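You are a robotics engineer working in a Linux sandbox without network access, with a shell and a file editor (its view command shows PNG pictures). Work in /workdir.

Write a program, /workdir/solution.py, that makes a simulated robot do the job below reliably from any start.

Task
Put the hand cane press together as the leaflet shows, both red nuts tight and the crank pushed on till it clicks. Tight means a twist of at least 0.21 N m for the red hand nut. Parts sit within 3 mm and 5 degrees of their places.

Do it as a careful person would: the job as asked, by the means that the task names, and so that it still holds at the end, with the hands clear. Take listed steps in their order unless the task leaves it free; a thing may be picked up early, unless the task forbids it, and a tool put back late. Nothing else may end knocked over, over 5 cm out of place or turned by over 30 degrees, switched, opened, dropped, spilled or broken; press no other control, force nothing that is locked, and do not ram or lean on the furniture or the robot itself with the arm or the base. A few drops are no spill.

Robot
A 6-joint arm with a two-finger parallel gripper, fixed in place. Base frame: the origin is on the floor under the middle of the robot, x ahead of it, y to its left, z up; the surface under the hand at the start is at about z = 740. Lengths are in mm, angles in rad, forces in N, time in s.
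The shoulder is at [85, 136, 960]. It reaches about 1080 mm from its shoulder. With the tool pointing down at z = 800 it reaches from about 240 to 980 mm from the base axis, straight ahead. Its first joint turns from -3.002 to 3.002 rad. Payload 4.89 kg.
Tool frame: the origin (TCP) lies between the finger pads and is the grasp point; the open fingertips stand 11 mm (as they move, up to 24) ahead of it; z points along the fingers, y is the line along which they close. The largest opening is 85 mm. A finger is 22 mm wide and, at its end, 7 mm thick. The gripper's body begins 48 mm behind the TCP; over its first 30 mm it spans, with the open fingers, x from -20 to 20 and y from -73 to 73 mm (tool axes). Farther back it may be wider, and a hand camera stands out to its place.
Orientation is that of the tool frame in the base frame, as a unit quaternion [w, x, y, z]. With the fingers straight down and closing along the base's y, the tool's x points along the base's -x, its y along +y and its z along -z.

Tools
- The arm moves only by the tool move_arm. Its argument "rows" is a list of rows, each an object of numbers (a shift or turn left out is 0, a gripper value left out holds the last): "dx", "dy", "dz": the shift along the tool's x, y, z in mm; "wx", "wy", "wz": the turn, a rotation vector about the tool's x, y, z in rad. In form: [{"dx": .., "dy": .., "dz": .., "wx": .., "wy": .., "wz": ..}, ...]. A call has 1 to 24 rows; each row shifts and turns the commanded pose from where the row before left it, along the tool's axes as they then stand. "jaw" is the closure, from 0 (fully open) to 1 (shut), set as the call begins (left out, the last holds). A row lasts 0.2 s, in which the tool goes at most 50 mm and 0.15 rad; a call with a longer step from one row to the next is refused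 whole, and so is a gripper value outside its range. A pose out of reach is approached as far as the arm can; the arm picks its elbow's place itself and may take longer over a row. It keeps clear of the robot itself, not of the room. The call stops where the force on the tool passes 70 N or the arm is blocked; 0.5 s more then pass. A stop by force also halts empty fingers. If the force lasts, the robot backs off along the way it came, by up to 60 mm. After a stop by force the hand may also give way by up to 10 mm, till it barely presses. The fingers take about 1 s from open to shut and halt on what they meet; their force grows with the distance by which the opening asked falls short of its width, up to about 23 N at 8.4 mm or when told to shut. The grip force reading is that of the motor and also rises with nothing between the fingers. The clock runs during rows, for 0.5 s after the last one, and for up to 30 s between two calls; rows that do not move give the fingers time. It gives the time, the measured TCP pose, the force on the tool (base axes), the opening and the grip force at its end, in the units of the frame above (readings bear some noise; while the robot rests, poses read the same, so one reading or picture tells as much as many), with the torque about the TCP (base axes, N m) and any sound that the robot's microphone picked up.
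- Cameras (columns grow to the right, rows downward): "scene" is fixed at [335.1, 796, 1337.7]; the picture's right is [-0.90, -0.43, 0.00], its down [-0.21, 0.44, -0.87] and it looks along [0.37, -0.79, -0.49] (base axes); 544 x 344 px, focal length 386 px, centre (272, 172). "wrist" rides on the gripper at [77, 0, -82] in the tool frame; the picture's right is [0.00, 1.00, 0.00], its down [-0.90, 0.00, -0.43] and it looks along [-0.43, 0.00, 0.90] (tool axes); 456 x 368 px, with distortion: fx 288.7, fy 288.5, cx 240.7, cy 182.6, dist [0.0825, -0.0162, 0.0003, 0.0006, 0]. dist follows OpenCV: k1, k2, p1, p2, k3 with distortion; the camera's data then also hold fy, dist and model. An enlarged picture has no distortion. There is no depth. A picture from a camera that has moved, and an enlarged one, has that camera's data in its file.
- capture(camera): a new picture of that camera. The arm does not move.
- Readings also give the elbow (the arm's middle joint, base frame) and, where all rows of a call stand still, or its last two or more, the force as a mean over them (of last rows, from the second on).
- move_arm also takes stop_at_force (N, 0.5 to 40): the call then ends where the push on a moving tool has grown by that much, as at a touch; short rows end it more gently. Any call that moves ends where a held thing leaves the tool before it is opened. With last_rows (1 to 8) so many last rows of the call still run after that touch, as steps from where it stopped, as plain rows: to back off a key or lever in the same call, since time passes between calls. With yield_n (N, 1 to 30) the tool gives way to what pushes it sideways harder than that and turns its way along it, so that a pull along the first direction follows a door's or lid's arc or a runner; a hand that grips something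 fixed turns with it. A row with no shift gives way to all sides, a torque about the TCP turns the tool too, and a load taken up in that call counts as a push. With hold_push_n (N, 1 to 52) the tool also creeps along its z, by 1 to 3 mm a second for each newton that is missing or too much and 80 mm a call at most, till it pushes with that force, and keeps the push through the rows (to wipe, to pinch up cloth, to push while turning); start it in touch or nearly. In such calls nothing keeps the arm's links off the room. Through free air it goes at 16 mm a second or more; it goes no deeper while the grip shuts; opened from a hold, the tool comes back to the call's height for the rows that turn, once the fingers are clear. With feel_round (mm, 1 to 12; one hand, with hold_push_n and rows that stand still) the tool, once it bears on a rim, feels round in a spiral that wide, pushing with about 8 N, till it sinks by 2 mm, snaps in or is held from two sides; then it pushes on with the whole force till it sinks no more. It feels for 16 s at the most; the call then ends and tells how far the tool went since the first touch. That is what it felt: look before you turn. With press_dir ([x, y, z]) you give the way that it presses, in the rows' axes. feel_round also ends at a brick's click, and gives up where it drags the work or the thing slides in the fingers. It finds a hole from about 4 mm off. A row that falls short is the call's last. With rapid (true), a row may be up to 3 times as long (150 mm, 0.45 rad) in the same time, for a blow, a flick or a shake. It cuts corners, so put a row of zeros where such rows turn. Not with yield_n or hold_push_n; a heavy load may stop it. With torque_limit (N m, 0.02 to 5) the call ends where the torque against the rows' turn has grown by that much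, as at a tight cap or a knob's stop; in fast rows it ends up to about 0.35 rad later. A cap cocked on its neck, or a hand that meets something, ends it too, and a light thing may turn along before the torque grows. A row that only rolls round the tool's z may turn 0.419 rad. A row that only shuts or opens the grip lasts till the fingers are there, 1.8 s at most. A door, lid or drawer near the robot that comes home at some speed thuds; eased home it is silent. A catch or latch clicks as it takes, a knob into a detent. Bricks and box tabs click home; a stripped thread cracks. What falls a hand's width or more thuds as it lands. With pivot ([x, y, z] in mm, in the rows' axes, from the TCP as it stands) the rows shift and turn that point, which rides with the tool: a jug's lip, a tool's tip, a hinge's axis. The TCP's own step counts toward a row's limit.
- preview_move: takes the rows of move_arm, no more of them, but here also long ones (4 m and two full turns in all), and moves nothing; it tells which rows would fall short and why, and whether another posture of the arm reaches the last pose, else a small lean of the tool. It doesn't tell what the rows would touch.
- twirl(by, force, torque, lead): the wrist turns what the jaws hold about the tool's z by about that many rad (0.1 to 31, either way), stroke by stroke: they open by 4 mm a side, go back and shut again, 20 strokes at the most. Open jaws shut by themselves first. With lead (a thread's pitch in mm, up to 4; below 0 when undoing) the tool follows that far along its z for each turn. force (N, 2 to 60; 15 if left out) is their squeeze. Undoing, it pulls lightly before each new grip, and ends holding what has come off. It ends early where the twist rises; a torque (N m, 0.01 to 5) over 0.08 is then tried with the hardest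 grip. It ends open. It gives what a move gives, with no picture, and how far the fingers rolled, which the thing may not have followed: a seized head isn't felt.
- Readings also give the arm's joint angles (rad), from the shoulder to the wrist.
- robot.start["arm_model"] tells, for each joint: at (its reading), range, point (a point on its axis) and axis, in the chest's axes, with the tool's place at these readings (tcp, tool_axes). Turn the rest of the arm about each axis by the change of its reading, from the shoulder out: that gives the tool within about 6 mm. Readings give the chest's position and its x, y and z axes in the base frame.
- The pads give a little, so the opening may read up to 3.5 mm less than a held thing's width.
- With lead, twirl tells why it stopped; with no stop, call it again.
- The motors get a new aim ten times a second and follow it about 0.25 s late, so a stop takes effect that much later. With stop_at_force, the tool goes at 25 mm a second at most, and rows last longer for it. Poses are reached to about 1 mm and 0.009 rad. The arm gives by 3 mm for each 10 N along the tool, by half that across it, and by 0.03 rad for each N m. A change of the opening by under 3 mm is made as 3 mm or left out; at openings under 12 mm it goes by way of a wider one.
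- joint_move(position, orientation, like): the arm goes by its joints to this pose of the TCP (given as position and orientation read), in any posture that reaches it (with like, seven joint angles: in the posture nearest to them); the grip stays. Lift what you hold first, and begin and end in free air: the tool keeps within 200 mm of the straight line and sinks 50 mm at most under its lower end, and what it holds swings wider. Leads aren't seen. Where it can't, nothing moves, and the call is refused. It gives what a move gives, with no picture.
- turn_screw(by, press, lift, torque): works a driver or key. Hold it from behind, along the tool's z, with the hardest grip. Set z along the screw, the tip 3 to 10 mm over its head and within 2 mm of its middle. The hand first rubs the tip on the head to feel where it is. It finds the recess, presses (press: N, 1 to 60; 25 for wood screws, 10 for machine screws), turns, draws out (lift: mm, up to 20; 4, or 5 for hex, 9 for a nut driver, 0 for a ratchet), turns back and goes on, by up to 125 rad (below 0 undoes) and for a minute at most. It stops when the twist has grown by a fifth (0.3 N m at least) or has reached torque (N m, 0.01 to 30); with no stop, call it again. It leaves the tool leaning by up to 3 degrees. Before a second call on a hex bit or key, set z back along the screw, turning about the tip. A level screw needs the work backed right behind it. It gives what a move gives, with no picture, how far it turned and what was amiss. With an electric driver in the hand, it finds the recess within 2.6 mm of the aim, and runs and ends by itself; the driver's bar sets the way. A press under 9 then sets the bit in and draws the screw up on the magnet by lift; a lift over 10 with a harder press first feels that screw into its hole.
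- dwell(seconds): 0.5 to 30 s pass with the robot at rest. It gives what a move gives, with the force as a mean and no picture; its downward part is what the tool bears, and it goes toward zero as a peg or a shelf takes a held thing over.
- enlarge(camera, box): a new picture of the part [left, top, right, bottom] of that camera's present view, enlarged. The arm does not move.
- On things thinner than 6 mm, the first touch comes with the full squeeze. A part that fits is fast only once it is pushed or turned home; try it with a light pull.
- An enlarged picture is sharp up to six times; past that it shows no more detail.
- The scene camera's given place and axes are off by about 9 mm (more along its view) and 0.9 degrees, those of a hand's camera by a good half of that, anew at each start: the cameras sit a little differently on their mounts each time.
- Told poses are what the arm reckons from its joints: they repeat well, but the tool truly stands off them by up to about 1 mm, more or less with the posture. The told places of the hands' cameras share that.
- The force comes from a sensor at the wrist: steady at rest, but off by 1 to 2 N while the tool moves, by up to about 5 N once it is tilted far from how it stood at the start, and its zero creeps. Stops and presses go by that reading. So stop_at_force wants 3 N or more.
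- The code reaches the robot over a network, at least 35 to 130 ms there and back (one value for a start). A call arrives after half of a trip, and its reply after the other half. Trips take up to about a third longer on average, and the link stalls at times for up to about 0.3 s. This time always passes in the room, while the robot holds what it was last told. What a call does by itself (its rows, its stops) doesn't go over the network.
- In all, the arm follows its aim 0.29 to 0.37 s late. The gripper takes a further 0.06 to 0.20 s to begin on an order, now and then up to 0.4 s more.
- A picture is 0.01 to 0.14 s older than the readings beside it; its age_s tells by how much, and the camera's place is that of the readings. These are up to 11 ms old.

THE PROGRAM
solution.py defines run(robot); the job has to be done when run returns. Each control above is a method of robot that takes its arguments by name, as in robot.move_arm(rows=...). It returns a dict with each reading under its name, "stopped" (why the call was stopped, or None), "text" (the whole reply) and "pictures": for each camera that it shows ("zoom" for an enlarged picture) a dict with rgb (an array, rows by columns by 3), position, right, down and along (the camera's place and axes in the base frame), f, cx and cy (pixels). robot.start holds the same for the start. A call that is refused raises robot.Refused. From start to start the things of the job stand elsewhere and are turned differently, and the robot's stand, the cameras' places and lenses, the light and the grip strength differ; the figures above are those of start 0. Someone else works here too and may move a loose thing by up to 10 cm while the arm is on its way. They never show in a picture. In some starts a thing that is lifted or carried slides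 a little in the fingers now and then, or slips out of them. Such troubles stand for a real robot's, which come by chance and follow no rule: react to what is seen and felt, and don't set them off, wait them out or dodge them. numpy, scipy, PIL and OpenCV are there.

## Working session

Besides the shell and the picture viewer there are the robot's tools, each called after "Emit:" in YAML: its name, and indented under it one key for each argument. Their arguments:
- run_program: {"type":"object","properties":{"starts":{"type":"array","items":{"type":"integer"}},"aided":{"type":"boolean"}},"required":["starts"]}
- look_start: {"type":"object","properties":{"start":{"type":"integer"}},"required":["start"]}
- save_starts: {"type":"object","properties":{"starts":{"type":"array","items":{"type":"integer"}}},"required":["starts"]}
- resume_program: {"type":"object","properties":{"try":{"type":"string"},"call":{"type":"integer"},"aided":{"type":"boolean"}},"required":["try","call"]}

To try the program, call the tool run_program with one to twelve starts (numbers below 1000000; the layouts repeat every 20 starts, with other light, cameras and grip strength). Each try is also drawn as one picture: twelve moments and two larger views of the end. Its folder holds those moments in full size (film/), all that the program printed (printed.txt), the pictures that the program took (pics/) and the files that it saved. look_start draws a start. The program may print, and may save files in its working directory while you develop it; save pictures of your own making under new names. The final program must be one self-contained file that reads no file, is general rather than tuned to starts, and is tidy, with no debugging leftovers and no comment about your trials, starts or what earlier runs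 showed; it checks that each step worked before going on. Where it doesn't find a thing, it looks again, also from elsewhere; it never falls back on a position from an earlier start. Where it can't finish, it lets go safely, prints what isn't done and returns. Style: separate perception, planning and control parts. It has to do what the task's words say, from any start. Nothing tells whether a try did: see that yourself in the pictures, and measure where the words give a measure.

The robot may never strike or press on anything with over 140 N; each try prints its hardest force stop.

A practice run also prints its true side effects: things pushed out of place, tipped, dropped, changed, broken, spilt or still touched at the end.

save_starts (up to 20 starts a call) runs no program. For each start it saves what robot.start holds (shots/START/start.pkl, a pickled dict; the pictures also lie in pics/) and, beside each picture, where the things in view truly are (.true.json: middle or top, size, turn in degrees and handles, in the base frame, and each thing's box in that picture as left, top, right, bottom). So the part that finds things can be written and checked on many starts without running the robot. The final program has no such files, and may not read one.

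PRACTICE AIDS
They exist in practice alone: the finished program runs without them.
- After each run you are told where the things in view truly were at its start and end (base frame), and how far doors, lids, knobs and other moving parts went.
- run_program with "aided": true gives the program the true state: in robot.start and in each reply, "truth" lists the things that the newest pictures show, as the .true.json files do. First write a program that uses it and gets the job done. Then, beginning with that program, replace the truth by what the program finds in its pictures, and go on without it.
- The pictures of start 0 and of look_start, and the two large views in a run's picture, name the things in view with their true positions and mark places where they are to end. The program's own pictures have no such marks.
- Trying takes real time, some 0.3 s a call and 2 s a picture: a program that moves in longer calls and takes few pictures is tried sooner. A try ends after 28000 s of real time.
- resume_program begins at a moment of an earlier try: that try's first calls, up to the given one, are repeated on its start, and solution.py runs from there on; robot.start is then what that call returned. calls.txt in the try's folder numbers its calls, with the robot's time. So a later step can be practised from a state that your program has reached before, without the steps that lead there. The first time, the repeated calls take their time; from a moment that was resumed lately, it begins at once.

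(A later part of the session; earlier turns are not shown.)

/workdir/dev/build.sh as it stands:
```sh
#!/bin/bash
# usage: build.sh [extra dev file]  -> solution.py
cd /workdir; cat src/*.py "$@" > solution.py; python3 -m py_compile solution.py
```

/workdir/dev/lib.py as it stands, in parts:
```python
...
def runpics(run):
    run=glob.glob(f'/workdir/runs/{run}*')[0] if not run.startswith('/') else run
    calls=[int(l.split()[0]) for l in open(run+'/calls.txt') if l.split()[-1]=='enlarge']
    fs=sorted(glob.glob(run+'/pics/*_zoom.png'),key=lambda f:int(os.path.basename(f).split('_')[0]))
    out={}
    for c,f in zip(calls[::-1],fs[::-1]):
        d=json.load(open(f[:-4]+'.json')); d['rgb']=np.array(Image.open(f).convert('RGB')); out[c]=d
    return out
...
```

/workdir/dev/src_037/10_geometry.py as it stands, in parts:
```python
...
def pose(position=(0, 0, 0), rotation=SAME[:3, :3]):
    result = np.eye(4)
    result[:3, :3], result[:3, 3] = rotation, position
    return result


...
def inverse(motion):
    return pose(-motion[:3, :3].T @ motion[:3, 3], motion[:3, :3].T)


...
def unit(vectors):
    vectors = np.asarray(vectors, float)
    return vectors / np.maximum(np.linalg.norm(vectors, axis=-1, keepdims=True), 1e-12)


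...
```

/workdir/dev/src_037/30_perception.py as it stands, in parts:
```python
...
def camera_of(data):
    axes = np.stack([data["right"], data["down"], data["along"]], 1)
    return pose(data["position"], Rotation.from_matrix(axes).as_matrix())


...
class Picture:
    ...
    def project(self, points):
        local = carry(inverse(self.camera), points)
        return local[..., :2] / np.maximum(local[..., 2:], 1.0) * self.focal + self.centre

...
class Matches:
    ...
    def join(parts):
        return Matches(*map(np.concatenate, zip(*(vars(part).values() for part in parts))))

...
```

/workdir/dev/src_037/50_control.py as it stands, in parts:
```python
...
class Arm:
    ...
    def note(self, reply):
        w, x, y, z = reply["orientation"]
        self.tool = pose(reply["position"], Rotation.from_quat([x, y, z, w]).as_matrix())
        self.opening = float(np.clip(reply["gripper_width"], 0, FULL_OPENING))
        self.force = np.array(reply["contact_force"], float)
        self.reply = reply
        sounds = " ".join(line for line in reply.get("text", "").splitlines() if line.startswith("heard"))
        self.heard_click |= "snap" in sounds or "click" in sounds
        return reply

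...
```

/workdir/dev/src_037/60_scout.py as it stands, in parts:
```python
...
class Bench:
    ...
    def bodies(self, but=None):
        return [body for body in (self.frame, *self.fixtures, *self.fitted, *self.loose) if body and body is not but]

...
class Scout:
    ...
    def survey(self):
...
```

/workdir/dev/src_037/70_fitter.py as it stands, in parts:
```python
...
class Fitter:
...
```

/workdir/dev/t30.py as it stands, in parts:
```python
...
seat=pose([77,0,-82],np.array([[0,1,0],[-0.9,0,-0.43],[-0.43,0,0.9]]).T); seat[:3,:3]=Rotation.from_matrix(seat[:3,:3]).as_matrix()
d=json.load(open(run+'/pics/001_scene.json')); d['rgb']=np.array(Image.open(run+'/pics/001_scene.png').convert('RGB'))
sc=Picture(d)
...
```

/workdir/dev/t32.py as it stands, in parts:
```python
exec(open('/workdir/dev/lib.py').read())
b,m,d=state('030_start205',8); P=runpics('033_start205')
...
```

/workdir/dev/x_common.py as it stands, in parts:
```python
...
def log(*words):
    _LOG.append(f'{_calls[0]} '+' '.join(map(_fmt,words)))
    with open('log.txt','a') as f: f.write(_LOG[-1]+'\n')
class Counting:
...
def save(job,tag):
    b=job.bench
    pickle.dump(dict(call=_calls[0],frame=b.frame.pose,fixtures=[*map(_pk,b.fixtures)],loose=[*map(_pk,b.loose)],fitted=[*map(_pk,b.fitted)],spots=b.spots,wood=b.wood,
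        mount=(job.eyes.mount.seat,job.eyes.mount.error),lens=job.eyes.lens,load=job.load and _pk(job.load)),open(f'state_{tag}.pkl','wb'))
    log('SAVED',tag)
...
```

```bash
cd /workdir; ls runs/037_start241 runs/037_start241/pics | head -120; tail -40 runs/037_start241/calls.txt | cut -c1-160; cat dev/lib.py
```

```text
runs/037_start241:
calls.txt
film
film.png
pics
printed.txt
solution.py

runs/037_start241/pics:
000_scene.json
000_scene.png
000_wrist.json
000_wrist.png
001_scene.json
001_scene.png
004_zoom.json
004_zoom.png
008_zoom.json
008_zoom.png
012_zoom.json
012_zoom.png
015_zoom.json
015_zoom.png
019_zoom.json
019_zoom.png
023_zoom.json
023_zoom.png
027_zoom.json
027_zoom.png
031_zoom.json
031_zoom.png
035_zoom.json
035_zoom.png
038_zoom.json
038_zoom.png
042_zoom.json
042_zoom.png
045_zoom.json
045_zoom.png
049_zoom.json
049_zoom.png
052_zoom.json
052_zoom.png
056_zoom.json
056_zoom.png
060_zoom.json
060_zoom.png
063_zoom.json
063_zoom.png
067_zoom.json
067_zoom.png
070_zoom.json
070_zoom.png
074_zoom.json
074_zoom.png
078_zoom.json
078_zoom.png
082_zoom.json
082_zoom.png
086_zoom.json
086_zoom.png
090_zoom.json
090_zoom.png
093_zoom.json
093_zoom.png
097_zoom.json
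097_zoom.png
101_zoom.json
101_zoom.png
104_zoom.json
104_zoom.png
108_zoom.json
108_zoom.png
111_zoom.json
111_zoom.png
115_zoom.json
115_zoom.png
118_zoom.json
118_zoom.png
122_zoom.json
122_zoom.png
125_zoom.json
125_zoom.png
129_zoom.json
129_zoom.png
132_zoom.json
132_zoom.png
136_zoom.json
136_zoom.png
139_zoom.json
139_zoom.png
142_zoom.json
142_zoom.png
146_zoom.json
146_zoom.png
149_zoom.json
149_zoom.png
152_zoom.json
152_zoom.png
156_zoom.json
156_zoom.png
159_zoom.json
159_zoom.png
162_zoom.json
162_zoom.png
166_zoom.json
166_zoom.png
169_zoom.json
169_zoom.png
172_zoom.json
172_zoom.png
176_zoom.json
176_zoom.png
179_zoom.json
179_zoom.png
182_zoom.json
182_zoom.png
186_zoom.json
186_zoom.png
189_zoom.json
224 370.3 s enlarge
225 370.7 s preview_move
226 376.4 s move_arm
227 379.0 s move_arm
228 379.1 s enlarge
229 381.4 s move_arm
230 388.2 s move_arm
231 388.4 s enlarge
232 390.5 s move_arm
233 392.5 s move_arm
234 394.5 s move_arm
235 396.5 s move_arm
236 400.9 s move_arm
237 402.5 s move_arm
238 406.3 s move_arm
239 408.3 s move_arm
240 408.5 s enlarge
241 408.8 s preview_move
242 414.4 s move_arm
243 416.8 s move_arm
244 416.9 s enlarge
245 418.6 s preview_move
246 422.8 s move_arm
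247 423.0 s enlarge
248 426.8 s preview_move
249 428.2 s move_arm
250 428.3 s enlarge
251 432.1 s preview_move
252 433.6 s move_arm
253 433.8 s enlarge
254 437.5 s preview_move
255 438.9 s move_arm
256 439.0 s enlarge
257 442.6 s preview_move
258 444.0 s move_arm
259 444.2 s enlarge
260 448.1 s preview_move
261 449.5 s move_arm
262 449.7 s enlarge
263 455.4 s move_arm
import glob,pickle,json,sys,time,os
from PIL import Image, ImageDraw
for _f in sorted(glob.glob('/workdir/src/*.py')): exec(compile(open(_f).read(),_f,'exec'))
np.set_printoptions(precision=2,suppress=True,linewidth=170)
def truth(s):
    out=[]
    for c in ('scene','wrist'):
        for t in json.load(open(f'/workdir/shots/{s%20}/pics/000_{c}.true.json'))['things']:
            if 'stand' not in t['name'] and 'leaflet' not in t['name'] and 'cradle' not in t['name'] and not any(o['name']==t['name'] and o['centre']==t['centre'] for o in out): out.append(t)
    return out
def draw(pic,bodies,screens=(),scale=1.0,label=''):
    im=cv2.resize(pic.rgb.astype(np.uint8),None,fx=scale,fy=scale,interpolation=cv2.INTER_CUBIC)
    for b in bodies:
        m=match(b,pic,[s for s in screens if s is not b])
        if not len(m.points): continue
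        for u,ok in zip((pic.project(m.points)+0.5)*scale-0.5,m.borne_out()):
            a,c=int(round(u[0])),int(round(u[1])); im[c:c+1+(scale>1.4),a:a+1+(scale>1.4)]=(0,255,255) if ok else (255,0,255)
    im=np.ascontiguousarray(im[::-1,::-1]); cv2.putText(im,label,(3,12),0,0.45,(255,255,0),1); return im
def sheet(ims,out='/workdir/v/a.png',n=4):
    ims=list(ims); h=max(i.shape[0] for i in ims); w=max(i.shape[1] for i in ims); n=min(n,len(ims))
    M=np.zeros((h*((len(ims)+n-1)//n),w*n,3),np.uint8)
    for k,i in enumerate(ims): M[k//n*h:k//n*h+i.shape[0],k%n*w:k%n*w+i.shape[1]]=i
    Image.fromarray(M).save(out)
def survey(s):
    f=sorted(glob.glob(f'/workdir/runs/*_start{s}/survey.pkl'))[-1]; d=pickle.load(open(f,'rb'))
    m=Mount(*d['mount']); pics=[Picture(r,m,85) for r in d['raw']]
    return part_at(FRAME,d['frame']),m,pics,d
LF={0:(1089,49,-92),18:(436,-62,90),2:(1162,10,-94),8:(1095,-59,-82),11:(296,317,136),14:(1121,71,-87),15:(1152,39,-89)}
def leaflet(s): x,y,a=LF[s]; return part_at(LEAFLET,shift(x,y,740)@spin(Z,np.radians(a+90))@shift(-96.5))
KINDS=list(dict.fromkeys(st.kind for st in STEPS))
def runpics(run):
    run=glob.glob(f'/workdir/runs/{run}*')[0] if not run.startswith('/') else run
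    calls=[int(l.split()[0]) for l in open(run+'/calls.txt') if l.split()[-1]=='enlarge']
    fs=sorted(glob.glob(run+'/pics/*_zoom.png'),key=lambda f:int(os.path.basename(f).split('_')[0]))
    out={}
    for c,f in zip(calls[::-1],fs[::-1]):
        d=json.load(open(f[:-4]+'.json')); d['rgb']=np.array(Image.open(f).convert('RGB')); out[c]=d
    return out
_ALL={k.name:k for k in (*KINDS,FRAME,LEAFLET)}
def _up(t): return part_at(_ALL[t[0]],t[2]) if t[1] else Body(_ALL[t[0]].seat,t[2])
def state(run,tag):
    run=glob.glob(f'/workdir/runs/{run}*')[0]
    d=pickle.load(open(f'{run}/state_{tag}.pkl','rb')); b=Bench(); b.frame=part_at(FRAME,d['frame'])
    b.fixtures,b.loose,b.fitted=([*map(_up,d[k])] for k in ('fixtures','loose','fitted')); b.spots,b.wood,b.floor=d['spots'],d['wood'],TABLE_Z
    b.fixtures[0].shape=LEAFLET_MARGIN
    return b,Mount(*d['mount']),d
def f6(s): return '['+' '.join(f'{v:.1f}' for v in s[:3])+' | '+' '.join(f'{np.degrees(v):.1f}' for v in s[3:])+']'
def plan_view(b,label='',extra=()):
    im=np.full((420,420,3),255,np.uint8); f=lambda p:np.int32(np.c_[210-np.atleast_2d(p)[:,1]*0.3,400-np.atleast_2d(p)[:,0]*0.3])
    for x in [*b.bodies(),*extra]:
        c={'green':(0,140,0),'red':(220,0,0),'bronze':(220,130,0),'pale':(90,90,200)}[x.kind.colour] if isinstance(x,Part) else (160,130,90)
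        cv2.polylines(im,[cv2.convexHull(f(carry(x.pose,x.shape.corners)))],True,c,1)
    for p in b.spots: cv2.circle(im,tuple(f(p)[0].tolist()),0,(0,0,0))
    t=np.linspace(-1.4,1.4); cv2.polylines(im,[f(np.c_[60+921*np.cos(t),921*np.sin(t)])],False,(255,0,0)); cv2.putText(im,str(label),(5,15),0,0.5,(0,0,0)); return im
```

View /workdir/runs/037_start241/film.png

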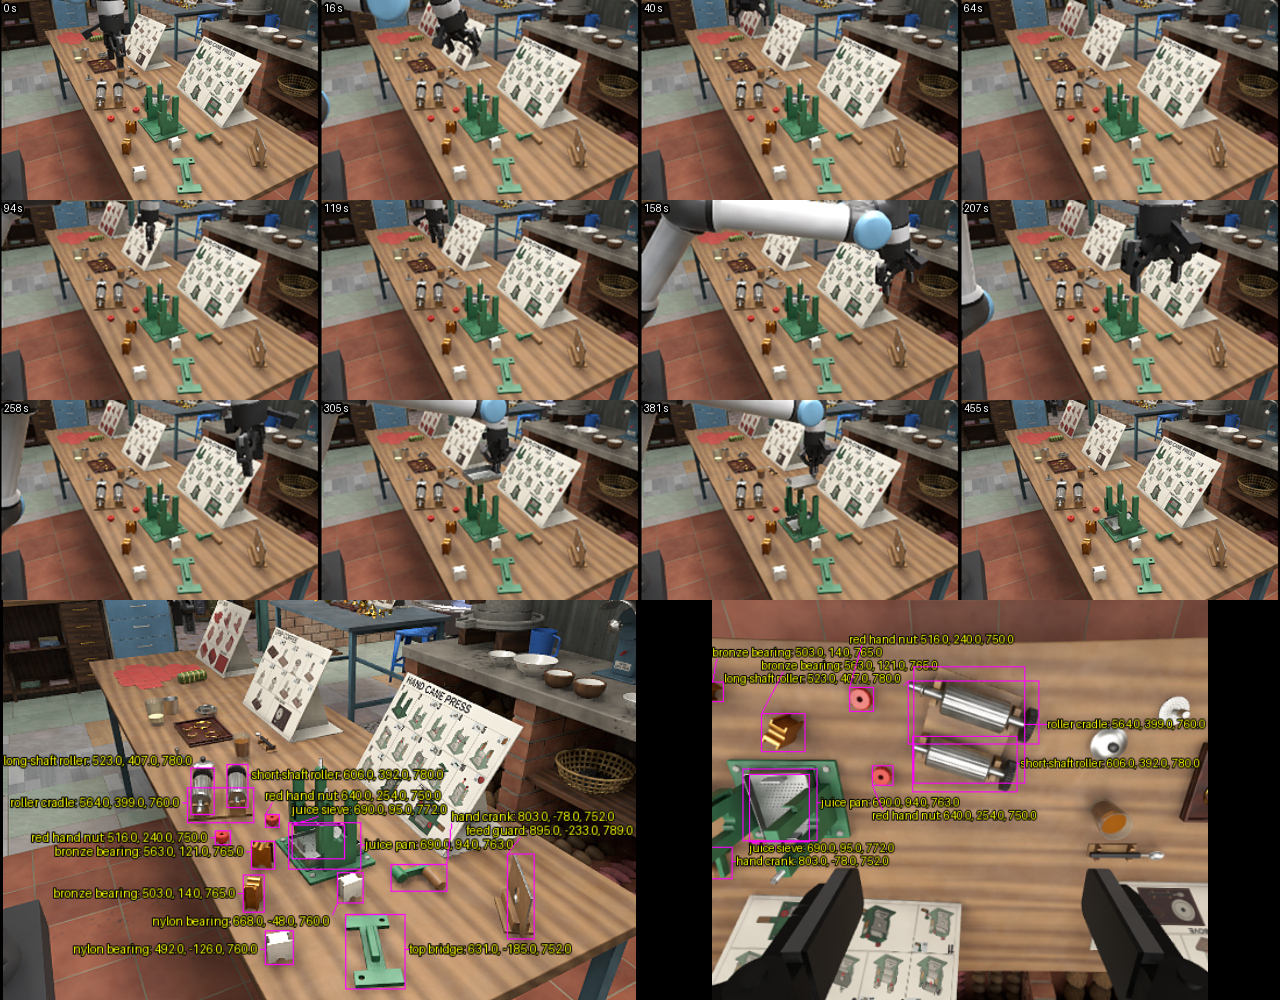

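```bash
cd /workdir; cat > dev/x_h.py <<'E'


def run(robot):
    job=Fitter(Counting(robot)); job.scout.survey(); save(job,0)
    for b in job.bench.bodies(): log(b.kind.name if isinstance(b,Part) else 'seat', b.middle, b.pose[2], getattr(b,'support',0))
E
dev/build.sh dev/x_common.py dev/x_h.py; cat src/30_perception.py
```

```text
# ======================================================================================
# PERCEPTION.  Colours say where to search; the models' edges say what is there, and where.
# ======================================================================================

ON_TABLE = (5.0, 5.0, 0.3, 0.002, 0.002, 0.1)     # spreads of a pose: three shifts, three turns
PROPPED = (6.0, 6.0, 6.0, 0.15, 0.15, 0.15)
WOOD = np.array([0.23, -0.25])                    # the chroma of bare wood in white light
MOUNT_SPREAD = (6.0, 6.0, 6.0, 0.01, 0.01, 0.01)


def camera_of(data):
    axes = np.stack([data["right"], data["down"], data["along"]], 1)
    return pose(data["position"], Rotation.from_matrix(axes).as_matrix())


@dataclass
class Mount:
    """How a camera is told to sit on the tool, and what is wrong with that."""
    seat: np.ndarray
    error: np.ndarray = field(default_factory=SAME.copy)


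class Picture:
    def __init__(self, data, mount=None, opening=None):
        self.rgb = np.asarray(data["rgb"], np.float32)
        self.size = np.array(self.rgb.shape[1::-1])
        self.focal, self.centre = data["f"], np.array([data["cx"], data["cy"]]) - 0.5
        self.told = camera_of(data)
        self.mount = mount or Mount(SAME)
        self.tool = self.told @ inverse(self.mount.seat)
        self.screens = [hand_at(self.tool, opening)] if mount else []
        self._flows = {}

    @property
    def camera(self):
        return self.told @ self.mount.error

    @cached_property
    def soft(self):
        return cv2.GaussianBlur(np.sqrt(self.rgb * 255), (0, 0), 0.8)

    @cached_property
    def slopes(self):
        return [cv2.Sobel(self.soft, cv2.CV_32F, *order, scale=1 / 8) for order in ((1, 0), (0, 1))]

    @cached_property
    def grain(self):
        """The slope of brightness that mere noise has in this picture."""
        return max(0.7, float(np.percentile(np.linalg.norm(np.dstack(self.slopes), axis=2), 35)))

    @cached_property
    def chroma(self):
        """log(red / green) and log(blue / green), which light and shade leave alone."""
        logs = np.log(cv2.GaussianBlur(self.rgb, (0, 0), 1.0) + 8)
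        return logs[..., [0, 2]] - logs[..., [1]]

    def flow(self, blur):
        """The edges' normals with their angles doubled: of length 1 at a clear edge, 0 at none."""
        blur = max(1, round(blur))
        if blur not in self._flows:
            u, v = self.slopes
            tensor = np.dstack([(u * u - v * v).sum(2), (2 * u * v).sum(2), (u * u + v * v).sum(2)])
            tensor = cv2.GaussianBlur(tensor, (0, 0), blur)
            self._flows[blur] = tensor[..., :2] / (tensor[..., 2:] + (2.5 * self.grain) ** 2 + 25 / blur)
        return self._flows[blur]

    def project(self, points):
        local = carry(inverse(self.camera), points)
        return local[..., :2] / np.maximum(local[..., 2:], 1.0) * self.focal + self.centre

    def pixels_per_mm(self, point):
        return self.focal / max(carry(inverse(self.camera), point)[2], 1.0)

    def contains(self, pixels, margin=4.0):
        return ((pixels > margin) & (pixels < self.size - 1 - margin)).all(-1)

    def shows(self, body):
        return self.contains(self.project(carry(body.pose, body.shape.corners))).mean()

    def distances_from(self, body):
        """For each pixel, how many mm it lies outside the body's outline."""
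        outside = np.ones(self.rgb.shape[:2], np.uint8)
        for _, _, corners in body.shape.solids:
            pixels = self.project(carry(body.pose, corners)).round().astype(np.int32)
            cv2.fillConvexPoly(outside, cv2.convexHull(pixels), 0)
        return cv2.distanceTransform(outside, cv2.DIST_L2, 3) / self.pixels_per_mm(body.middle)

    def on_level(self, pixel, height):
        """Where the ray through a pixel meets a level plane; None if it doesn't."""
        ray = self.camera[:3, :3] @ np.r_[(pixel - self.centre) / self.focal, 1]
        return self.camera[:3, 3] + ray * (height - self.camera[2, 3]) / ray[2] if ray[2] < -0.1 else None

    def edges(self, body, spacing, screens=()):
        """The body's edge points that aren't hidden, their pixels and the edges' normals there."""
        eye = self.camera[:3, 3]
        points, directions = body.shape.edges_from(carry(inverse(body.pose), eye), spacing)
        points = carry(body.pose, points)
        pixels = self.project(points)
        along = self.project(points + directions @ body.pose[:3, :3].T) - pixels
        keep = np.linalg.norm(along, axis=1) > 0.3 * self.pixels_per_mm(body.middle)
        for screen in (*self.screens, *screens):
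            keep[keep] = ~screen.hides(points[keep], eye)
        return points[keep], pixels[keep], unit(along[keep]) @ np.array([[0.0, 1.0], [-1.0, 0.0]])

    def nearest_edges(self, pixels, normals, reach):
        """How far along each normal the picture has an edge, and how clear that is (0 to 1)."""
        ticks = np.arange(-int(2.5 * reach) - 3, int(2.5 * reach) + 4.0)
        line = pixels[:, None] + ticks[:, None] * normals[:, None]
        sideways = normals[:, None, ::-1] * (1, -1)
        strips = [cv2.remap(self.soft, (line + k * sideways).astype(np.float32), None, cv2.INTER_LINEAR,
                            borderMode=cv2.BORDER_REPLICATE) for k in range(-2, 3)]
        profile = sum(strips) / 5
        slope = np.linalg.norm(profile[:, 2:] - profile[:, :-2], axis=2) / 2
        askew = np.linalg.norm(strips[4] + strips[3] - strips[1] - strips[0], axis=2)[:, 2:-2] / 6
        before, peak, after = slope[:, :-2], slope[:, 1:-1], slope[:, 2:]
        real = (peak >= before) & (peak > after) & (peak > 1.5 * self.grain) & (askew < 0.4 * peak)
        offsets = ticks[2:-2] + np.where(real, (before - after) / np.minimum(before - 2 * peak + after, -1e-6) / 2, 0)
        clarity = np.where(real, peak / (peak + 7), 0)
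        chosen = np.arange(len(pixels)), np.argmax(clarity * np.exp(-0.5 * (offsets / (1.5 * reach)) ** 2), 1)
        return offsets[chosen], clarity[chosen]


@dataclass
class Matches:
    """Edge points of a model that are paired with edges in a picture."""
    points: np.ndarray
    across: np.ndarray      # the way in space in which a point crosses its edge in the picture
    misses: np.ndarray      # how far off that way the picture's edge lies, in mm
    clarity: np.ndarray
    reach: np.ndarray       # the miss that is still to be expected, in mm

    @staticmethod
    def join(parts):
        return Matches(*map(np.concatenate, zip(*(vars(part).values() for part in parts))))

    def effect(self, axes):
        """How a small motion, given in `axes`, carries each point across its edge."""
        return np.hstack([self.across @ axes[:3, :3],
                          np.cross(self.points - axes[:3, 3], self.across) @ axes[:3, :3]])

    def borne_out(self):
        return (self.clarity > 0) & (np.abs(self.misses) < self.reach)


def spacing_for(shape):
    return max(1.0, round(shape.radius / 30))


def match(body, picture, screens, reach=0.0):
    points, pixels, normals = picture.edges(body, spacing_for(body.shape), screens)
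    inside = picture.contains(pixels)
    points, pixels, normals = points[inside], pixels[inside], normals[inside]
    zoom = picture.pixels_per_mm(body.middle)
    reach = max(1.1, max(reach, 0.35) * zoom)
    offsets, clarity = picture.nearest_edges(pixels, normals, reach) if len(points) else np.zeros((2, 0))
    mm = carry(inverse(picture.camera), points)[:, 2] / picture.focal
    across = np.c_[normals, -np.sum(normals * (pixels - picture.centre), 1) / picture.focal]
    return Matches(points, across @ picture.camera[:3, :3].T, offsets * mm, clarity, reach * mm)


def solve(effect, matches, spread, so_far=0.0):
    """The change of some unknowns that best explains the misses, outliers aside."""
    prior = 1 / np.square(spread)
    change = np.zeros(len(prior))
    for _ in range(6):
        left = (matches.misses - effect @ change) / (0.7 * matches.reach)
        weighted = effect.T * matches.clarity / (matches.reach * (1 + left ** 2)) ** 2
        change = np.linalg.solve(weighted @ effect + np.diag(prior), weighted @ matches.misses - prior * so_far)
    return change


def support_of(body, pictures, screens=()):
    """The share of the body's edges in view that the pictures bear out."""
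    borne = np.concatenate([match(body, picture, screens).borne_out() for picture in pictures])
    return float(borne.sum() / (len(borne) + 5))


def share_unhidden(body, picture, screens):
    return len(match(body, picture, screens).points) / (len(match(body, picture, ()).points) + 1)


def merit_of(body, pictures, screens=()):
    """How much clear edge the pictures have where the body has; it ranks poses of the same body."""
    matches = Matches.join([match(body, picture, screens) for picture in pictures])
    return float(matches.clarity @ matches.borne_out())


def align(part, pictures, screens=(), spread=ON_TABLE, axes=None, reach=3.0, start=None):
    """The part, moved by what `spread` allows in `axes` till its edges lie on the pictures'."""
    axes = pose(part.middle) if axes is None else axes
    moved = start or part
    motion = six_of(about(inverse(axes), moved.pose @ inverse(part.pose)))
    for share in (1.0, 0.6, 0.35, 0.2, 0.0, 0.0):
        matches = Matches.join([match(moved, picture, screens, reach * share) for picture in pictures])
        motion += solve(matches.effect(axes @ shift(*motion[:3])), matches, spread, motion)
        moved = part.at(about(axes, nudge(motion)) @ part.pose)
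    moved.support = support_of(moved, pictures, screens)
    return moved


def search(part, pictures, reach, sweep, screens=(), spread=ON_TABLE, axes=None):
    """The best fit of a part that may be shifted across the z of `axes` and turned about it."""
    axes = pose(part.middle) if axes is None else axes
    step = max(1.2, part.shape.radius / 25)
    ticks = np.linspace(-reach, reach, 2 * int(np.ceil(reach / step)) + 1)
    angles = np.linspace(-sweep, sweep, 2 * int(np.ceil(sweep * part.shape.radius / step / 1.5)) + 1)
    shifts = np.stack(np.meshgrid(ticks, ticks, indexing="ij"), -1).reshape(-1, 2)
    scores = np.zeros((len(angles), len(shifts)))
    for picture in pictures:
        flow = picture.flow(0.5 * step * picture.pixels_per_mm(part.middle))
        to_pixels = np.array([[picture.focal, 0, 0], [0, picture.focal, 0], [*picture.centre, 1]])
        moves = (shifts @ axes[:3, :2].T @ picture.camera[:3, :3] @ to_pixels).T.astype(np.float32)
        for row, angle in zip(scores, angles):
            turned = part.at(about(axes, spin(Z, angle)) @ part.pose)
            points, _, normals = picture.edges(turned, 3 * spacing_for(part.shape))
            if len(points):
                local = (carry(inverse(picture.camera), points) @ to_pixels).T.astype(np.float32)
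                u, v, depth = (np.add.outer(move, start) for move, start in zip(moves, local))
                depth = np.maximum(depth, 1)
                doubled = np.c_[normals[:, 0] ** 2 - normals[:, 1] ** 2, 2 * normals.prod(1)].astype(np.float32)
                row += cv2.remap(flow, u / depth, v / depth, cv2.INTER_NEAREST).reshape(len(row), -1) @ doubled.ravel()
    scores = scores.reshape(len(angles), len(ticks), len(ticks))
    peaks = np.argwhere((scores == maximum_filter(scores, 3)) & (scores >= min(0.8 * scores.max(), scores.max())))
    fits = []
    for angle, u, v in sorted(peaks, key=lambda peak: -scores[tuple(peak)])[:3]:
        moved = shift(ticks[u], ticks[v])
        start = part.at(about(axes, moved @ spin(Z, angles[angle])) @ part.pose)
        fits.append(align(start, pictures, screens, spread, axes @ moved, step))
    return max(fits, key=lambda fit: merit_of(fit, pictures, screens))


def locate(part, pictures, screens, spread, axes, reach, sweep=0.0):
    """Where a part is that may have shifted or, less likely, turned; a bolder guess has to fit clearly better."""
    best = align(part, pictures, screens, spread, axes, 2.0)
    for angle in sorted({0.0, sweep}):
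        wide = np.maximum(spread, (2.0, 3.0, 0, 0, 0, angle / 3))
        fit = align(part, pictures, screens, wide, axes, 1.0, search(part, pictures, reach, angle, screens, wide, axes))
        if merit_of(fit, pictures, screens) > (1.2 if angle else 1.08) * merit_of(best, pictures, screens):
            best = fit
    return best


def calibrate(frame, pictures, mount):
    """Corrects the camera's mount from views of the frame; gives the frame's place."""
    for reach in (16.0, 2.0):
        matches, effects = [], []
        for picture in pictures:
            seen = search(frame, [picture], reach, 0.03, spread=(4.0, 4.0, 4.0, 0.01, 0.01, 0.03))
            found = match(seen, picture, ())
            assumed = carry(frame.pose @ inverse(seen.pose), found.points)
            found.clarity = found.clarity * found.borne_out()
            found.misses = found.misses + np.sum((found.points - assumed) * found.across, 1)
            found.reach = np.full(len(assumed), reach / 2)
            matches.append(found)
            effects.append(np.hstack([found.effect(frame.pose), -found.effect(picture.camera)]))
        change = solve(np.vstack(effects), Matches.join(matches), (20, 20, 0.3, 0.001, 0.001, 0.1, *MOUNT_SPREAD))
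        frame = frame.at(frame.pose @ nudge(change[:6]))
        mount.error = mount.error @ nudge(change[6:])
    frame.support = support_of(frame, pictures)
    return frame


def feature_support(feature, part, pictures):
    """How well the pictures show a feature where it would be on the part."""
    return support_of(Body(feature, part.pose), pictures, [part])


def colour_mask(picture, colour, wood):
    redder, bluer = np.moveaxis(picture.chroma - wood, 2, 0)
    return {"green": (redder < -0.38) & (bluer < 0.2),
            "red": (redder > -0.02) & (redder + 2 * bluer > 0.42),
            "bronze": (bluer < -0.4) & (redder < 0.6),
            "pale": (redder < -0.13) & (redder > -0.38) & (bluer > 0.13),
            "wood": (abs(redder + 0.7 * bluer) < 0.12) & (abs(bluer) < 0.3)}[colour]


@dataclass
class Patch:
    """A patch of one colour in a picture."""
    picture: Picture
    colour: str
    pixel: np.ndarray
    area: float         # in mm^2, were it on the table
    on_wood: float      # the share of wood round it

    def place(self, height):
        return self.picture.on_level(self.pixel, TABLE_Z + height)


def patches(picture, colour, wood=WOOD, known=()):
    """The patches of a colour beside the known bodies, the largest first."""
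    mask = cv2.morphologyEx(colour_mask(picture, colour, wood).astype(np.uint8), cv2.MORPH_CLOSE, np.ones((5, 5)))
    for body in filter(picture.shows, known):
        mask[picture.distances_from(body) < 3] = 0
    _, labels, stats, centres = cv2.connectedComponentsWithStats(mask)
    timber, found = colour_mask(picture, "wood", wood), []
    for label in np.flatnonzero(stats[:, cv2.CC_STAT_AREA] >= 15):
        point = picture.on_level(centres[label], TABLE_Z)
        if label and point is not None:
            ring = (cv2.dilate((labels == label).astype(np.uint8), np.ones((25, 25))) > 0) & (labels != label)
            area = stats[label, cv2.CC_STAT_AREA] / picture.pixels_per_mm(point) ** 2
            found.append(Patch(picture, colour, centres[label], area, timber[ring].sum() / (ring.sum() + 1)))
    return sorted(found, key=lambda patch: -patch.area)


def seek(kind, rest, point, pictures, reach, screens=()):
    """The best fit of a kind that rests on the table somewhere near a point."""
    middle = carry(rest, kind.shape.middle)
    part = part_at(kind, shift(point[0] - middle[0], point[1] - middle[1], TABLE_Z) @ rest)
    folds = kind.folds if abs(rest[2, 2]) > 0.9 else 1
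    return search(part, pictures, reach, np.pi / folds if folds else 0.0, screens)


def seek_at(patch, kind, rest, pictures, screens):
    point = patch.place(0.8 * carry(rest, kind.shape.corners)[:, 2].max())
    return seek(kind, rest, point, pictures, 12 + 0.6 * kind.shape.radius, screens)


def wood_colour(pictures):
    return np.median(np.vstack([picture.chroma[::4, ::4].reshape(-1, 2) for picture in pictures]), 0)


def free_round(part, picture, wood):
    """How far the part stands free: wood just outside its outline counts in full, other colours than its own half."""
    away = picture.distances_from(part)
    ring = (away > 3) & (away < 9)
    timber, own = (colour_mask(picture, colour, wood)[ring] for colour in ("wood", part.kind.colour))
    return (timber.sum() + (~own).sum()) / (2 * ring.sum() + 1)


def likeness(part, pictures, wood):
    """How far a fit on the table is to be believed; only the crank's stub tells the rollers apart."""
    if part.kind in (LONG_ROLLER, SHORT_ROLLER):
        if (feature_support(CRANK_STUB, part, pictures) > 0.3) != (part.kind is LONG_ROLLER):
            return 0.0
    return part.support * free_round(part, pictures[0], wood) * pictures[0].shows(part)


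def kinds_for(patch, kinds):
    return [kind for kind in kinds if kind.colour == patch.colour and kind.patch[0] < patch.area < kind.patch[1]]


def seek_propped(patch, ways, pictures, screens):
    """The best fit of a part that lies on top of something or leans on it; the first picture is from above."""
    raised_ways = [(kind, shift(z=share * carry(rest, kind.shape.middle)[2]) @ rest)
                   for kind, rest in ways for share in (0.0, 0.6)]
    part = max((seek_at(patch, *way, pictures[:1], screens) for way in raised_ways), key=lambda fit: fit.support)
    if part.support < 0.3:
        return part
    ray = pictures[0].camera[:3, 3] - part.middle
    leans = [(0, 0, 0), *(0.25 * side * axis for axis in part.pose[:3, :3].T for side in SIDES if abs(axis[2]) < 0.5)]
    starts = [part.at(about(pose(part.middle), pose(ray * up / ray[2], turn(lean))) @ part.pose)
              for up in np.linspace(-0.4, 1.0, 5) * min(30, part.middle[2] - TABLE_Z) for lean in leans]
    fits = [align(start, pictures, screens, PROPPED, reach=5.0) for start in starts]
    best = max(fits, key=lambda fit: merit_of(fit, pictures, screens) * (1 - 0.3 * gap(fit.pose, part.pose)[1]))
    return align(best, pictures, screens, PROPPED)


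def recognise(patch, kinds, pictures, wood, screens):
    """The parts that a patch of colour may belong to, by pictures from close by; the likeliest first.

    Given more than one picture, the parts are also tried in the ways in which they may have fallen.
    """
    ways = [(kind, rest) for kind in kinds for rest in kind.rests + (kind.fallen if pictures[1:] else ())]
    fits = [align(seek_at(patch, *way, pictures, screens), [*pictures, patch.picture], screens,
                  (5.0, 5.0, 1.0, *ON_TABLE[3:]), reach=2.0) for way in ways]
    if pictures[1:] and max(fit.support for fit in fits) < 0.55:
        fits += [fit for fit in [seek_propped(patch, ways, pictures, screens)] if fit.support > 0.45]
    for fit in fits:
        fit.support = likeness(fit, pictures, wood)
    log("fits", [(fit.kind.name.split()[-1][:4], fit.support) for fit in fits])
    return sorted((fit for fit in fits if fit.support > 0.33), key=lambda fit: -fit.support)
```

Emit:
run_program:
  starts: [241]
  aided: true

```text
start 241: the program ran to its end; ended at 168 s after 106 calls; force stops 0; side effects: none; picture: runs/038_start241/film.png
truly, at the start (base frame, mm): juice pan middle [759.0, 285.0, 753.0], turned -132.0 degrees; juice sieve middle [744.0, 528.0, 758.0], turned 19.0 degrees; long-shaft roller middle [523.0, 407.0, 780.0], turned 161.0 degrees; short-shaft roller middle [606.0, 392.0, 780.0], turned 161.0 degrees; bronze bearing middle [563.0, 121.0, 765.0], turned 55.0 degrees; nylon bearing middle [492.0, -126.0, 760.0], turned -103.0 degrees; bronze bearing middle [503.0, 14.0, 765.0], turned -38.0 degrees; nylon bearing middle [668.0, -48.0, 760.0], turned 92.0 degrees; top bridge middle [631.0, -185.0, 752.0], turned -114.0 degrees;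 feed guard middle [895.0, -233.0, 789.0], turned -123.0 degrees; red hand nut middle [516.0, 240.0, 750.0], turned -13.0 degrees; red hand nut middle [640.0, 254.0, 750.0], turned -135.0 degrees; hand crank middle [803.0, -78.0, 752.0], turned -145.0 degrees
truly, at the end (base frame, mm): juice pan middle [759.0, 285.0, 753.0], turned -132.0 degrees; juice sieve middle [744.0, 528.0, 758.0], turned 19.0 degrees; long-shaft roller middle [523.0, 407.0, 780.0], turned 161.0 degrees; short-shaft roller middle [606.0, 392.0, 780.0], turned 161.0 degrees; bronze bearing middle [563.0, 121.0, 765.0], turned 55.0 degrees; nylon bearing middle [492.0, -126.0, 760.0], turned -103.0 degrees; bronze bearing middle [503.0, 14.0, 765.0], turned -38.0 degrees; nylon bearing middle [668.0, -48.0, 760.0], turned 92.0 degrees; top bridge middle [631.0, -185.0, 752.0], turned -114.0 degrees; feed guard middle [895.0, -233.0, 789.0], turned -123.0 degrees; red hand nut middle [516.0, 240.0, 750.0], turned -13.0 degrees; red hand nut middle [640.0, 254.0, 750.0], turned -135.0 degrees; hand crank middle [803.0, -78.0, 752.0], turned -145.0 degrees; small glass of tea middle [710.0, 640.0, 774.0], turned -90.0 degrees; filter lid middle [590.0, 630.0, 755.0], turned -90.0 degrees; black-handled spoon middle [800.0, 695.0, 756.0], turned -90.0 degrees
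```

```bash
cd /workdir; cat runs/038_start241/log.txt | cut -c1-200; head -130 runs/037_start241/calls.txt | grep -c enlarge; paste <(head -135 runs/037_start241/calls.txt) <(cat runs/038_start241/calls.txt) | grep enlarge
```

```text
7 frame? 0.70
46 leaflet [1011.6 163.4 872.2] 0.60
61 frame [690.3 94.0 740.7] -0.05 0.74 [-0.1 -3.2 -4.9 7.2 1.8 -3.0]
64 fits ((pan 0.65) (siev 0.29) (roll 0.00) (roll 0.13))
64 lead pale 14635 [755.8 287.7 770.0] juice pan [0.0 0.0 1.0 740.3]
67 fits ((pan 0.36) (siev 0.85) (roll 0.00) (roll 0.17) (guar 0.16))
67 lead pale 11320 [745.7 528.6 770.0] juice sieve [-0.0 0.0 1.0 742.4]
70 fits ((brid 0.78))
70 lead green 6675 [632.6 -169.2 770.0] top bridge [0.0 0.0 1.0 741.3]
73 fits ((pan 0.23) (siev 0.27) (roll 0.56) (roll 0.00) (guar 0.38))
73 lead pale 5350 [524.6 412.3 770.0] long-shaft roller [-0.0 -0.0 1.0 780.7]
76 fits ((pan 0.26) (siev 0.23) (roll 0.00) (roll 0.57) (guar 0.48))
76 lead pale 5167 [608.0 388.7 770.0] short-shaft roller [-0.0 -0.0 1.0 780.2]
79 fits ((pan 0.11) (siev 0.12) (roll 0.00) (roll 0.07) (bear 0.12) (guar 0.16))
79 lead pale 2557 [588.4 622.9 770.0] None None
82 fits ((brid 0.13) (cran 0.56) (cran 0.22))
82 lead green 1266 [792.9 -51.7 770.0] hand crank [0.0 0.0 1.0 752.6]
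85 fits ((bear 0.64))
85 lead bronze 1229 [564.5 121.0 770.0] bronze bearing [0.0 0.0 1.0 741.3]
88 fits ((bear 0.66) (guar 0.18))
88 lead pale 1097 [665.4 -51.0 770.0] nylon bearing [-0.0 -0.0 1.0 741.2]
91 fits ((bear 0.63) (guar 0.15))
91 lead pale 963 [490.4 -130.5 770.0] nylon bearing [-0.0 -0.0 1.0 741.7]
94 fits ((nut 0.75))
94 lead red 892 [639.5 254.6 770.0] red hand nut [0.0 -0.0 1.0 741.0]
97 fits ((nut 0.80))
97 lead red 851 [518.8 240.5 770.0] red hand nut [0.0 0.0 1.0 741.0]
100 fits ((bear 0.18) (guar 0.89))
100 lead pale 772 [924.2 -240.9 770.0] feed guard [0.0 -0.0 1.0 746.5]
103 fits ((bear 0.71))
103 lead bronze 657 [505.2 17.2 770.0] bronze bearing [0.0 -0.0 1.0 739.7]
106 fits ((guar 0.30))
106 lead pale 65 [715.7 627.5 770.0] None None
106 SAVED 0
106 frame [690.3 94.1 835.5] [0.0 -0.0 1.0 740.7] 0.74
106 leaflet [1011.6 163.4 872.2] [-0.0 -0.0 1.0 740.3] 0.00
106 seat [524.9 411.1 760.7] [-0.0 -0.0 1.0 780.7] 0
106 seat [604.5 384.4 760.2] [-0.0 -0.0 1.0 780.2] 0
106 seat [894.3 -234.2 753.3] [0.0 -0.0 1.0 746.5] 0
106 juice pan [759.4 283.9 752.8] [0.0 0.0 1.0 740.3] 0.65
106 juice sieve [744.9 527.0 760.3] [-0.0 0.0 1.0 742.4] 0.85
106 top bridge [631.0 -186.5 753.3] [0.0 0.0 1.0 741.3] 0.78
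106 long-shaft roller [523.1 405.7 780.7] [-0.0 -0.0 1.0 780.7] 0.56
106 short-shaft roller [606.9 391.4 780.2] [-0.0 -0.0 1.0 780.2] 0.57
106 hand crank [803.3 -78.7 752.6] [0.0 0.0 1.0 752.6] 0.56
106 bronze bearing [563.4 119.7 766.3] [0.0 0.0 1.0 741.3] 0.64
106 nylon bearing [668.1 -49.1 761.2] [-0.0 -0.0 1.0 741.2] 0.66
106 nylon bearing [492.3 -126.7 761.7] [-0.0 -0.0 1.0 741.7] 0.63
106 red hand nut [640.5 253.1 751.1] [0.0 -0.0 1.0 741.0] 0.75
106 red hand nut [516.5 239.0 751.1] [0.0 0.0 1.0 741.0] 0.80
106 feed guard [894.3 -234.2 789.4] [0.0 -0.0 1.0 746.5] 0.89
106 bronze bearing [503.0 13.5 764.7] [0.0 -0.0 1.0 739.7] 0.71
43
4 3.7 s enlarge	4 3.6 s enlarge
7 6.2 s enlarge	7 6.2 s enlarge
10 11.2 s enlarge	10 11.2 s enlarge
13 16.0 s enlarge	13 15.9 s enlarge
16 21.1 s enlarge	16 20.9 s enlarge
19 25.8 s enlarge	19 25.6 s enlarge
22 31.8 s enlarge	22 31.6 s enlarge
25 35.8 s enlarge	25 35.6 s enlarge
28 39.8 s enlarge	28 39.6 s enlarge
31 43.7 s enlarge	31 43.6 s enlarge
34 47.5 s enlarge	34 47.3 s enlarge
37 51.4 s enlarge	37 51.3 s enlarge
40 55.4 s enlarge	40 55.2 s enlarge
43 59.3 s enlarge	43 59.2 s enlarge
46 64.4 s enlarge	46 64.2 s enlarge
49 70.9 s enlarge	49 70.7 s enlarge
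52 75.3 s enlarge	52 75.1 s enlarge
55 79.7 s enlarge	55 79.5 s enlarge
58 84.1 s enlarge	58 83.8 s enlarge
61 88.5 s enlarge	61 88.3 s enlarge
64 93.7 s enlarge	64 93.4 s enlarge
67 98.9 s enlarge	67 98.4 s enlarge
70 106.6 s enlarge	70 106.0 s enlarge
73 112.5 s enlarge	73 111.8 s enlarge
76 117.2 s enlarge	76 116.2 s enlarge
79 122.5 s enlarge	79 121.3 s enlarge
82 130.7 s enlarge	82 129.2 s enlarge
85 135.8 s enlarge	85 134.4 s enlarge
88 139.8 s enlarge	88 138.3 s enlarge
91 144.1 s enlarge	91 142.5 s enlarge
94 149.5 s enlarge	94 147.8 s enlarge
97 152.8 s enlarge	97 151.1 s enlarge
100 158.3 s enlarge	100 156.6 s enlarge
103 163.6 s enlarge	103 162.0 s enlarge
106 169.5 s enlarge	106 167.8 s enlarge
109 174.1 s enlarge	
112 182.0 s enlarge	
115 185.4 s enlarge	
118 189.6 s enlarge	
121 193.8 s enlarge	
124 198.1 s enlarge	
127 202.2 s enlarge	
130 206.8 s enlarge	
133 210.8 s enlarge	
```

```bash
cd /workdir; cat > dev/replay.py <<'E'
"""Replays a run's survey on its recorded pictures."""
exec(open('/workdir/dev/lib.py').read())
def _f(w):
    if isinstance(w,(tuple,list)): return '('+' '.join(map(_f,w))+')'
    if isinstance(w,np.ndarray): return '['+' '.join(f'{v:.1f}' for v in w.ravel())+']'
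    if isinstance(w,(float,np.floating)): return f'{w:.2f}'
    return str(w)
NOW=[0]
def log(*w): print(NOW[0],*map(_f,w))
def _ld(f):
    d=json.load(open(f[:-4]+'.json')); d['rgb']=np.array(Image.open(f).convert('RGB')); return d
class Fake:
    class Refused(Exception): pass
    def __init__(s,run):
        s.run=glob.glob(f'/workdir/runs/{run}*')[0]; s.pics=sorted(runpics(s.run).items())
        w=_ld(s.run+'/pics/000_wrist.png')
        seat=pose((77,0,-82),np.stack([[0,1,0],unit([-0.9,0,-0.43]),unit([-0.43,0,0.9])],1))
        s.start=dict(pictures=dict(wrist=w),gripper_width=85,contact_force=[0,0,0])
        s.w=w
    def capture(s,camera): return dict(pictures=dict(scene=_ld(s.run+'/pics/001_scene.png')))
def replay(run,start_tool):
    r=Fake(run); q=Rotation.from_matrix(start_tool[:3,:3]).as_quat(); r.start.update(position=start_tool[:3,3],orientation=[q[3],*q[:3]])
    job=Fitter(r); seen={}
    def look(points,distance,side=None,slant=0.0):
        c,d=r.pics.pop(0); NOW[0]=c; p=Picture(d,job.eyes.mount,85); job.arm.tool=p.tool; seen[c]=p
        miss=np.linalg.norm(p.project(points.mean(0))-p.size/2)
        if miss>130: print('  (picture',c,'is off the target by',round(miss),'px)')
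        return p
    job.pilot.look=look
    return job,seen
def start_tool_of(s):
    d=pickle.load(open(f'/workdir/shots/{s%20}/start.pkl','rb')); w,x,y,z=d['orientation']; return pose(d['position'],Rotation.from_quat([x,y,z,w]).as_matrix()),d
E
cat > dev/t33.py <<'E'
exec(open('/workdir/dev/replay.py').read())
d=pickle.load(open('/workdir/runs/038_start241/state_0.pkl','rb')); seat=d['mount'][0]
r=Fake('037_start241'); tool=camera_of(r.w)@inverse(seat)
job,seen=replay('037_start241',tool); job.scout.survey()
for b in job.bench.bodies(): log(b.kind.name if isinstance(b,Part) else 'seat', b.middle, b.pose[2], getattr(b,'support',0))
E
python3 dev/t33.py | cut -c1-170
```

```text
7 frame? 0.68
46 leaflet [1011.4 163.3 872.3] 0.65
61 frame [690.3 94.0 740.6] -0.12 0.73 [0.2 -3.2 -4.8 7.4 0.9 -2.0]
64 fits ((pan 0.65) (siev 0.32) (roll 0.00) (roll 0.15))
64 lead pale 14614 [756.0 287.9 770.0] juice pan [0.0 0.0 1.0 740.1]
67 fits ((pan 0.35) (siev 0.83) (roll 0.00) (roll 0.17) (guar 0.22))
67 lead pale 11337 [745.8 528.8 770.0] juice sieve [-0.0 0.0 1.0 742.3]
70 fits ((brid 0.75))
70 lead green 6684 [632.2 -169.0 770.0] top bridge [0.0 -0.0 1.0 741.2]
73 fits ((pan 0.21) (siev 0.24) (roll 0.57) (roll 0.60) (guar 0.34))
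73 lead pale 5395 [524.6 412.6 770.0] short-shaft roller [-0.0 -0.0 1.0 780.6]
76 fits ((pan 0.25) (siev 0.22) (roll 0.00) (roll 0.58) (guar 0.39))
76 lead pale 5177 [607.8 388.5 770.0] feed guard [-0.0 -0.0 1.0 745.8]
79 fits ((pan 0.12) (siev 0.13) (roll 0.00) (roll 0.08) (bear 0.12) (guar 0.20))
79 lead pale 2578 [588.5 623.1 770.0] None None
82 fits ((brid 0.16) (cran 0.54) (cran 0.22))
82 lead green 1272 [792.7 -51.6 770.0] hand crank [0.0 -0.0 1.0 752.6]
85 fits ((bear 0.65))
85 lead bronze 1185 [564.7 120.9 770.0] bronze bearing [0.0 0.0 1.0 741.1]
88 fits ((bear 0.79) (guar 0.14))
88 lead pale 1093 [669.1 -51.2 770.0] nylon bearing [-0.0 -0.0 1.0 741.7]
91 fits ((bear 0.63) (guar 0.12))
91 lead pale 970 [490.3 -130.0 770.0] nylon bearing [-0.0 -0.0 1.0 741.0]
94 fits ((nut 0.77))
94 lead red 903 [639.6 254.5 770.0] red hand nut [0.0 -0.0 1.0 741.2]
97 fits ((nut 0.80))
97 lead red 860 [518.8 240.7 770.0] red hand nut [0.0 0.0 1.0 741.0]
100 fits ((bear 0.19) (guar 0.91))
100 lead pale 759 [924.7 -240.7 770.0] feed guard [0.0 -0.0 1.0 747.0]
103 fits ((bear 0.69))
103 lead bronze 676 [505.2 16.9 770.0] bronze bearing [0.0 -0.0 1.0 739.4]
106 fits ((guar 0.26))
106 lead pale 65 [687.9 632.1 770.0] None None
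109 fits ((pan 0.23) (siev 0.13) (roll 0.00) (roll 0.11) (guar 0.16))
109 lead pale 9936 [387.6 394.7 770.0] None None
112 hunt (long-shaft roller)
115 hunt (long-shaft roller)
118 hunt (long-shaft roller)
121 hunt (long-shaft roller)
124 hunt (long-shaft roller)
127 hunt (long-shaft roller)
130 hunt (long-shaft roller)
133 hunt (long-shaft roller)
136 hunt (long-shaft roller)
139 fits ((roll 0.00))
139 lead pale 4487 [603.8 396.6 770.0] None None
142 fits ((roll 0.00))
142 lead pale 12134 [401.0 116.4 770.0] None None
145 hunt (long-shaft roller)
148 fits ((roll 0.00))
148 lead pale 4761 [608.5 402.0 770.0] None None
151 fits ((roll 0.00))
151 lead pale 2459 [590.3 618.2 770.0] None None
154 hunt (long-shaft roller)
157 fits ((roll 0.00))
157 lead pale 1743 [617.3 441.5 770.0] None None
160 hunt (long-shaft roller)
163 hunt (long-shaft roller)
166 hunt (long-shaft roller)
170 hunt (long-shaft roller)
173 hunt (long-shaft roller)
176 hunt (long-shaft roller)
179 fits ((roll 0.44))
179 lead pale 1667 [591.0 350.1 770.0] long-shaft roller [-0.0 0.0 1.0 780.5]
179 frame [690.3 94.1 835.4] [0.0 -0.0 1.0 740.6] 0.73
179 leaflet [1011.4 163.3 872.3] [-0.0 -0.0 1.0 740.3] 0.00
179 seat [524.8 411.2 760.6] [-0.0 -0.0 1.0 780.6] 0
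179 seat [593.5 384.0 752.6] [-0.0 -0.0 1.0 745.8] 0
179 seat [894.3 -234.1 753.8] [0.0 -0.0 1.0 747.0] 0
179 seat [525.4 411.0 760.5] [-0.0 0.0 1.0 780.5] 0
179 juice pan [759.5 283.8 752.6] [0.0 0.0 1.0 740.1] 0.65
179 juice sieve [745.1 527.0 760.2] [-0.0 0.0 1.0 742.3] 0.83
179 top bridge [630.7 -186.3 753.2] [0.0 -0.0 1.0 741.2] 0.75
179 short-shaft roller [527.2 418.2 780.6] [-0.0 -0.0 1.0 780.6] 0.60
179 hand crank [803.3 -78.7 752.6] [0.0 -0.0 1.0 752.6] 0.54
179 bronze bearing [563.3 119.8 766.1] [0.0 0.0 1.0 741.1] 0.65
179 nylon bearing [667.9 -49.3 761.7] [-0.0 -0.0 1.0 741.7] 0.79
179 nylon bearing [492.2 -126.7 761.0] [-0.0 -0.0 1.0 741.0] 0.63
179 red hand nut [640.4 253.3 751.3] [0.0 -0.0 1.0 741.2] 0.77
179 red hand nut [516.4 239.0 751.1] [0.0 0.0 1.0 741.0] 0.80
179 feed guard [894.3 -234.1 789.9] [0.0 -0.0 1.0 747.0] 0.91
179 bronze bearing [503.0 13.6 764.4] [0.0 -0.0 1.0 739.4] 0.69
179 long-shaft roller [523.5 405.6 780.5] [-0.0 0.0 1.0 780.5] 0.44
```

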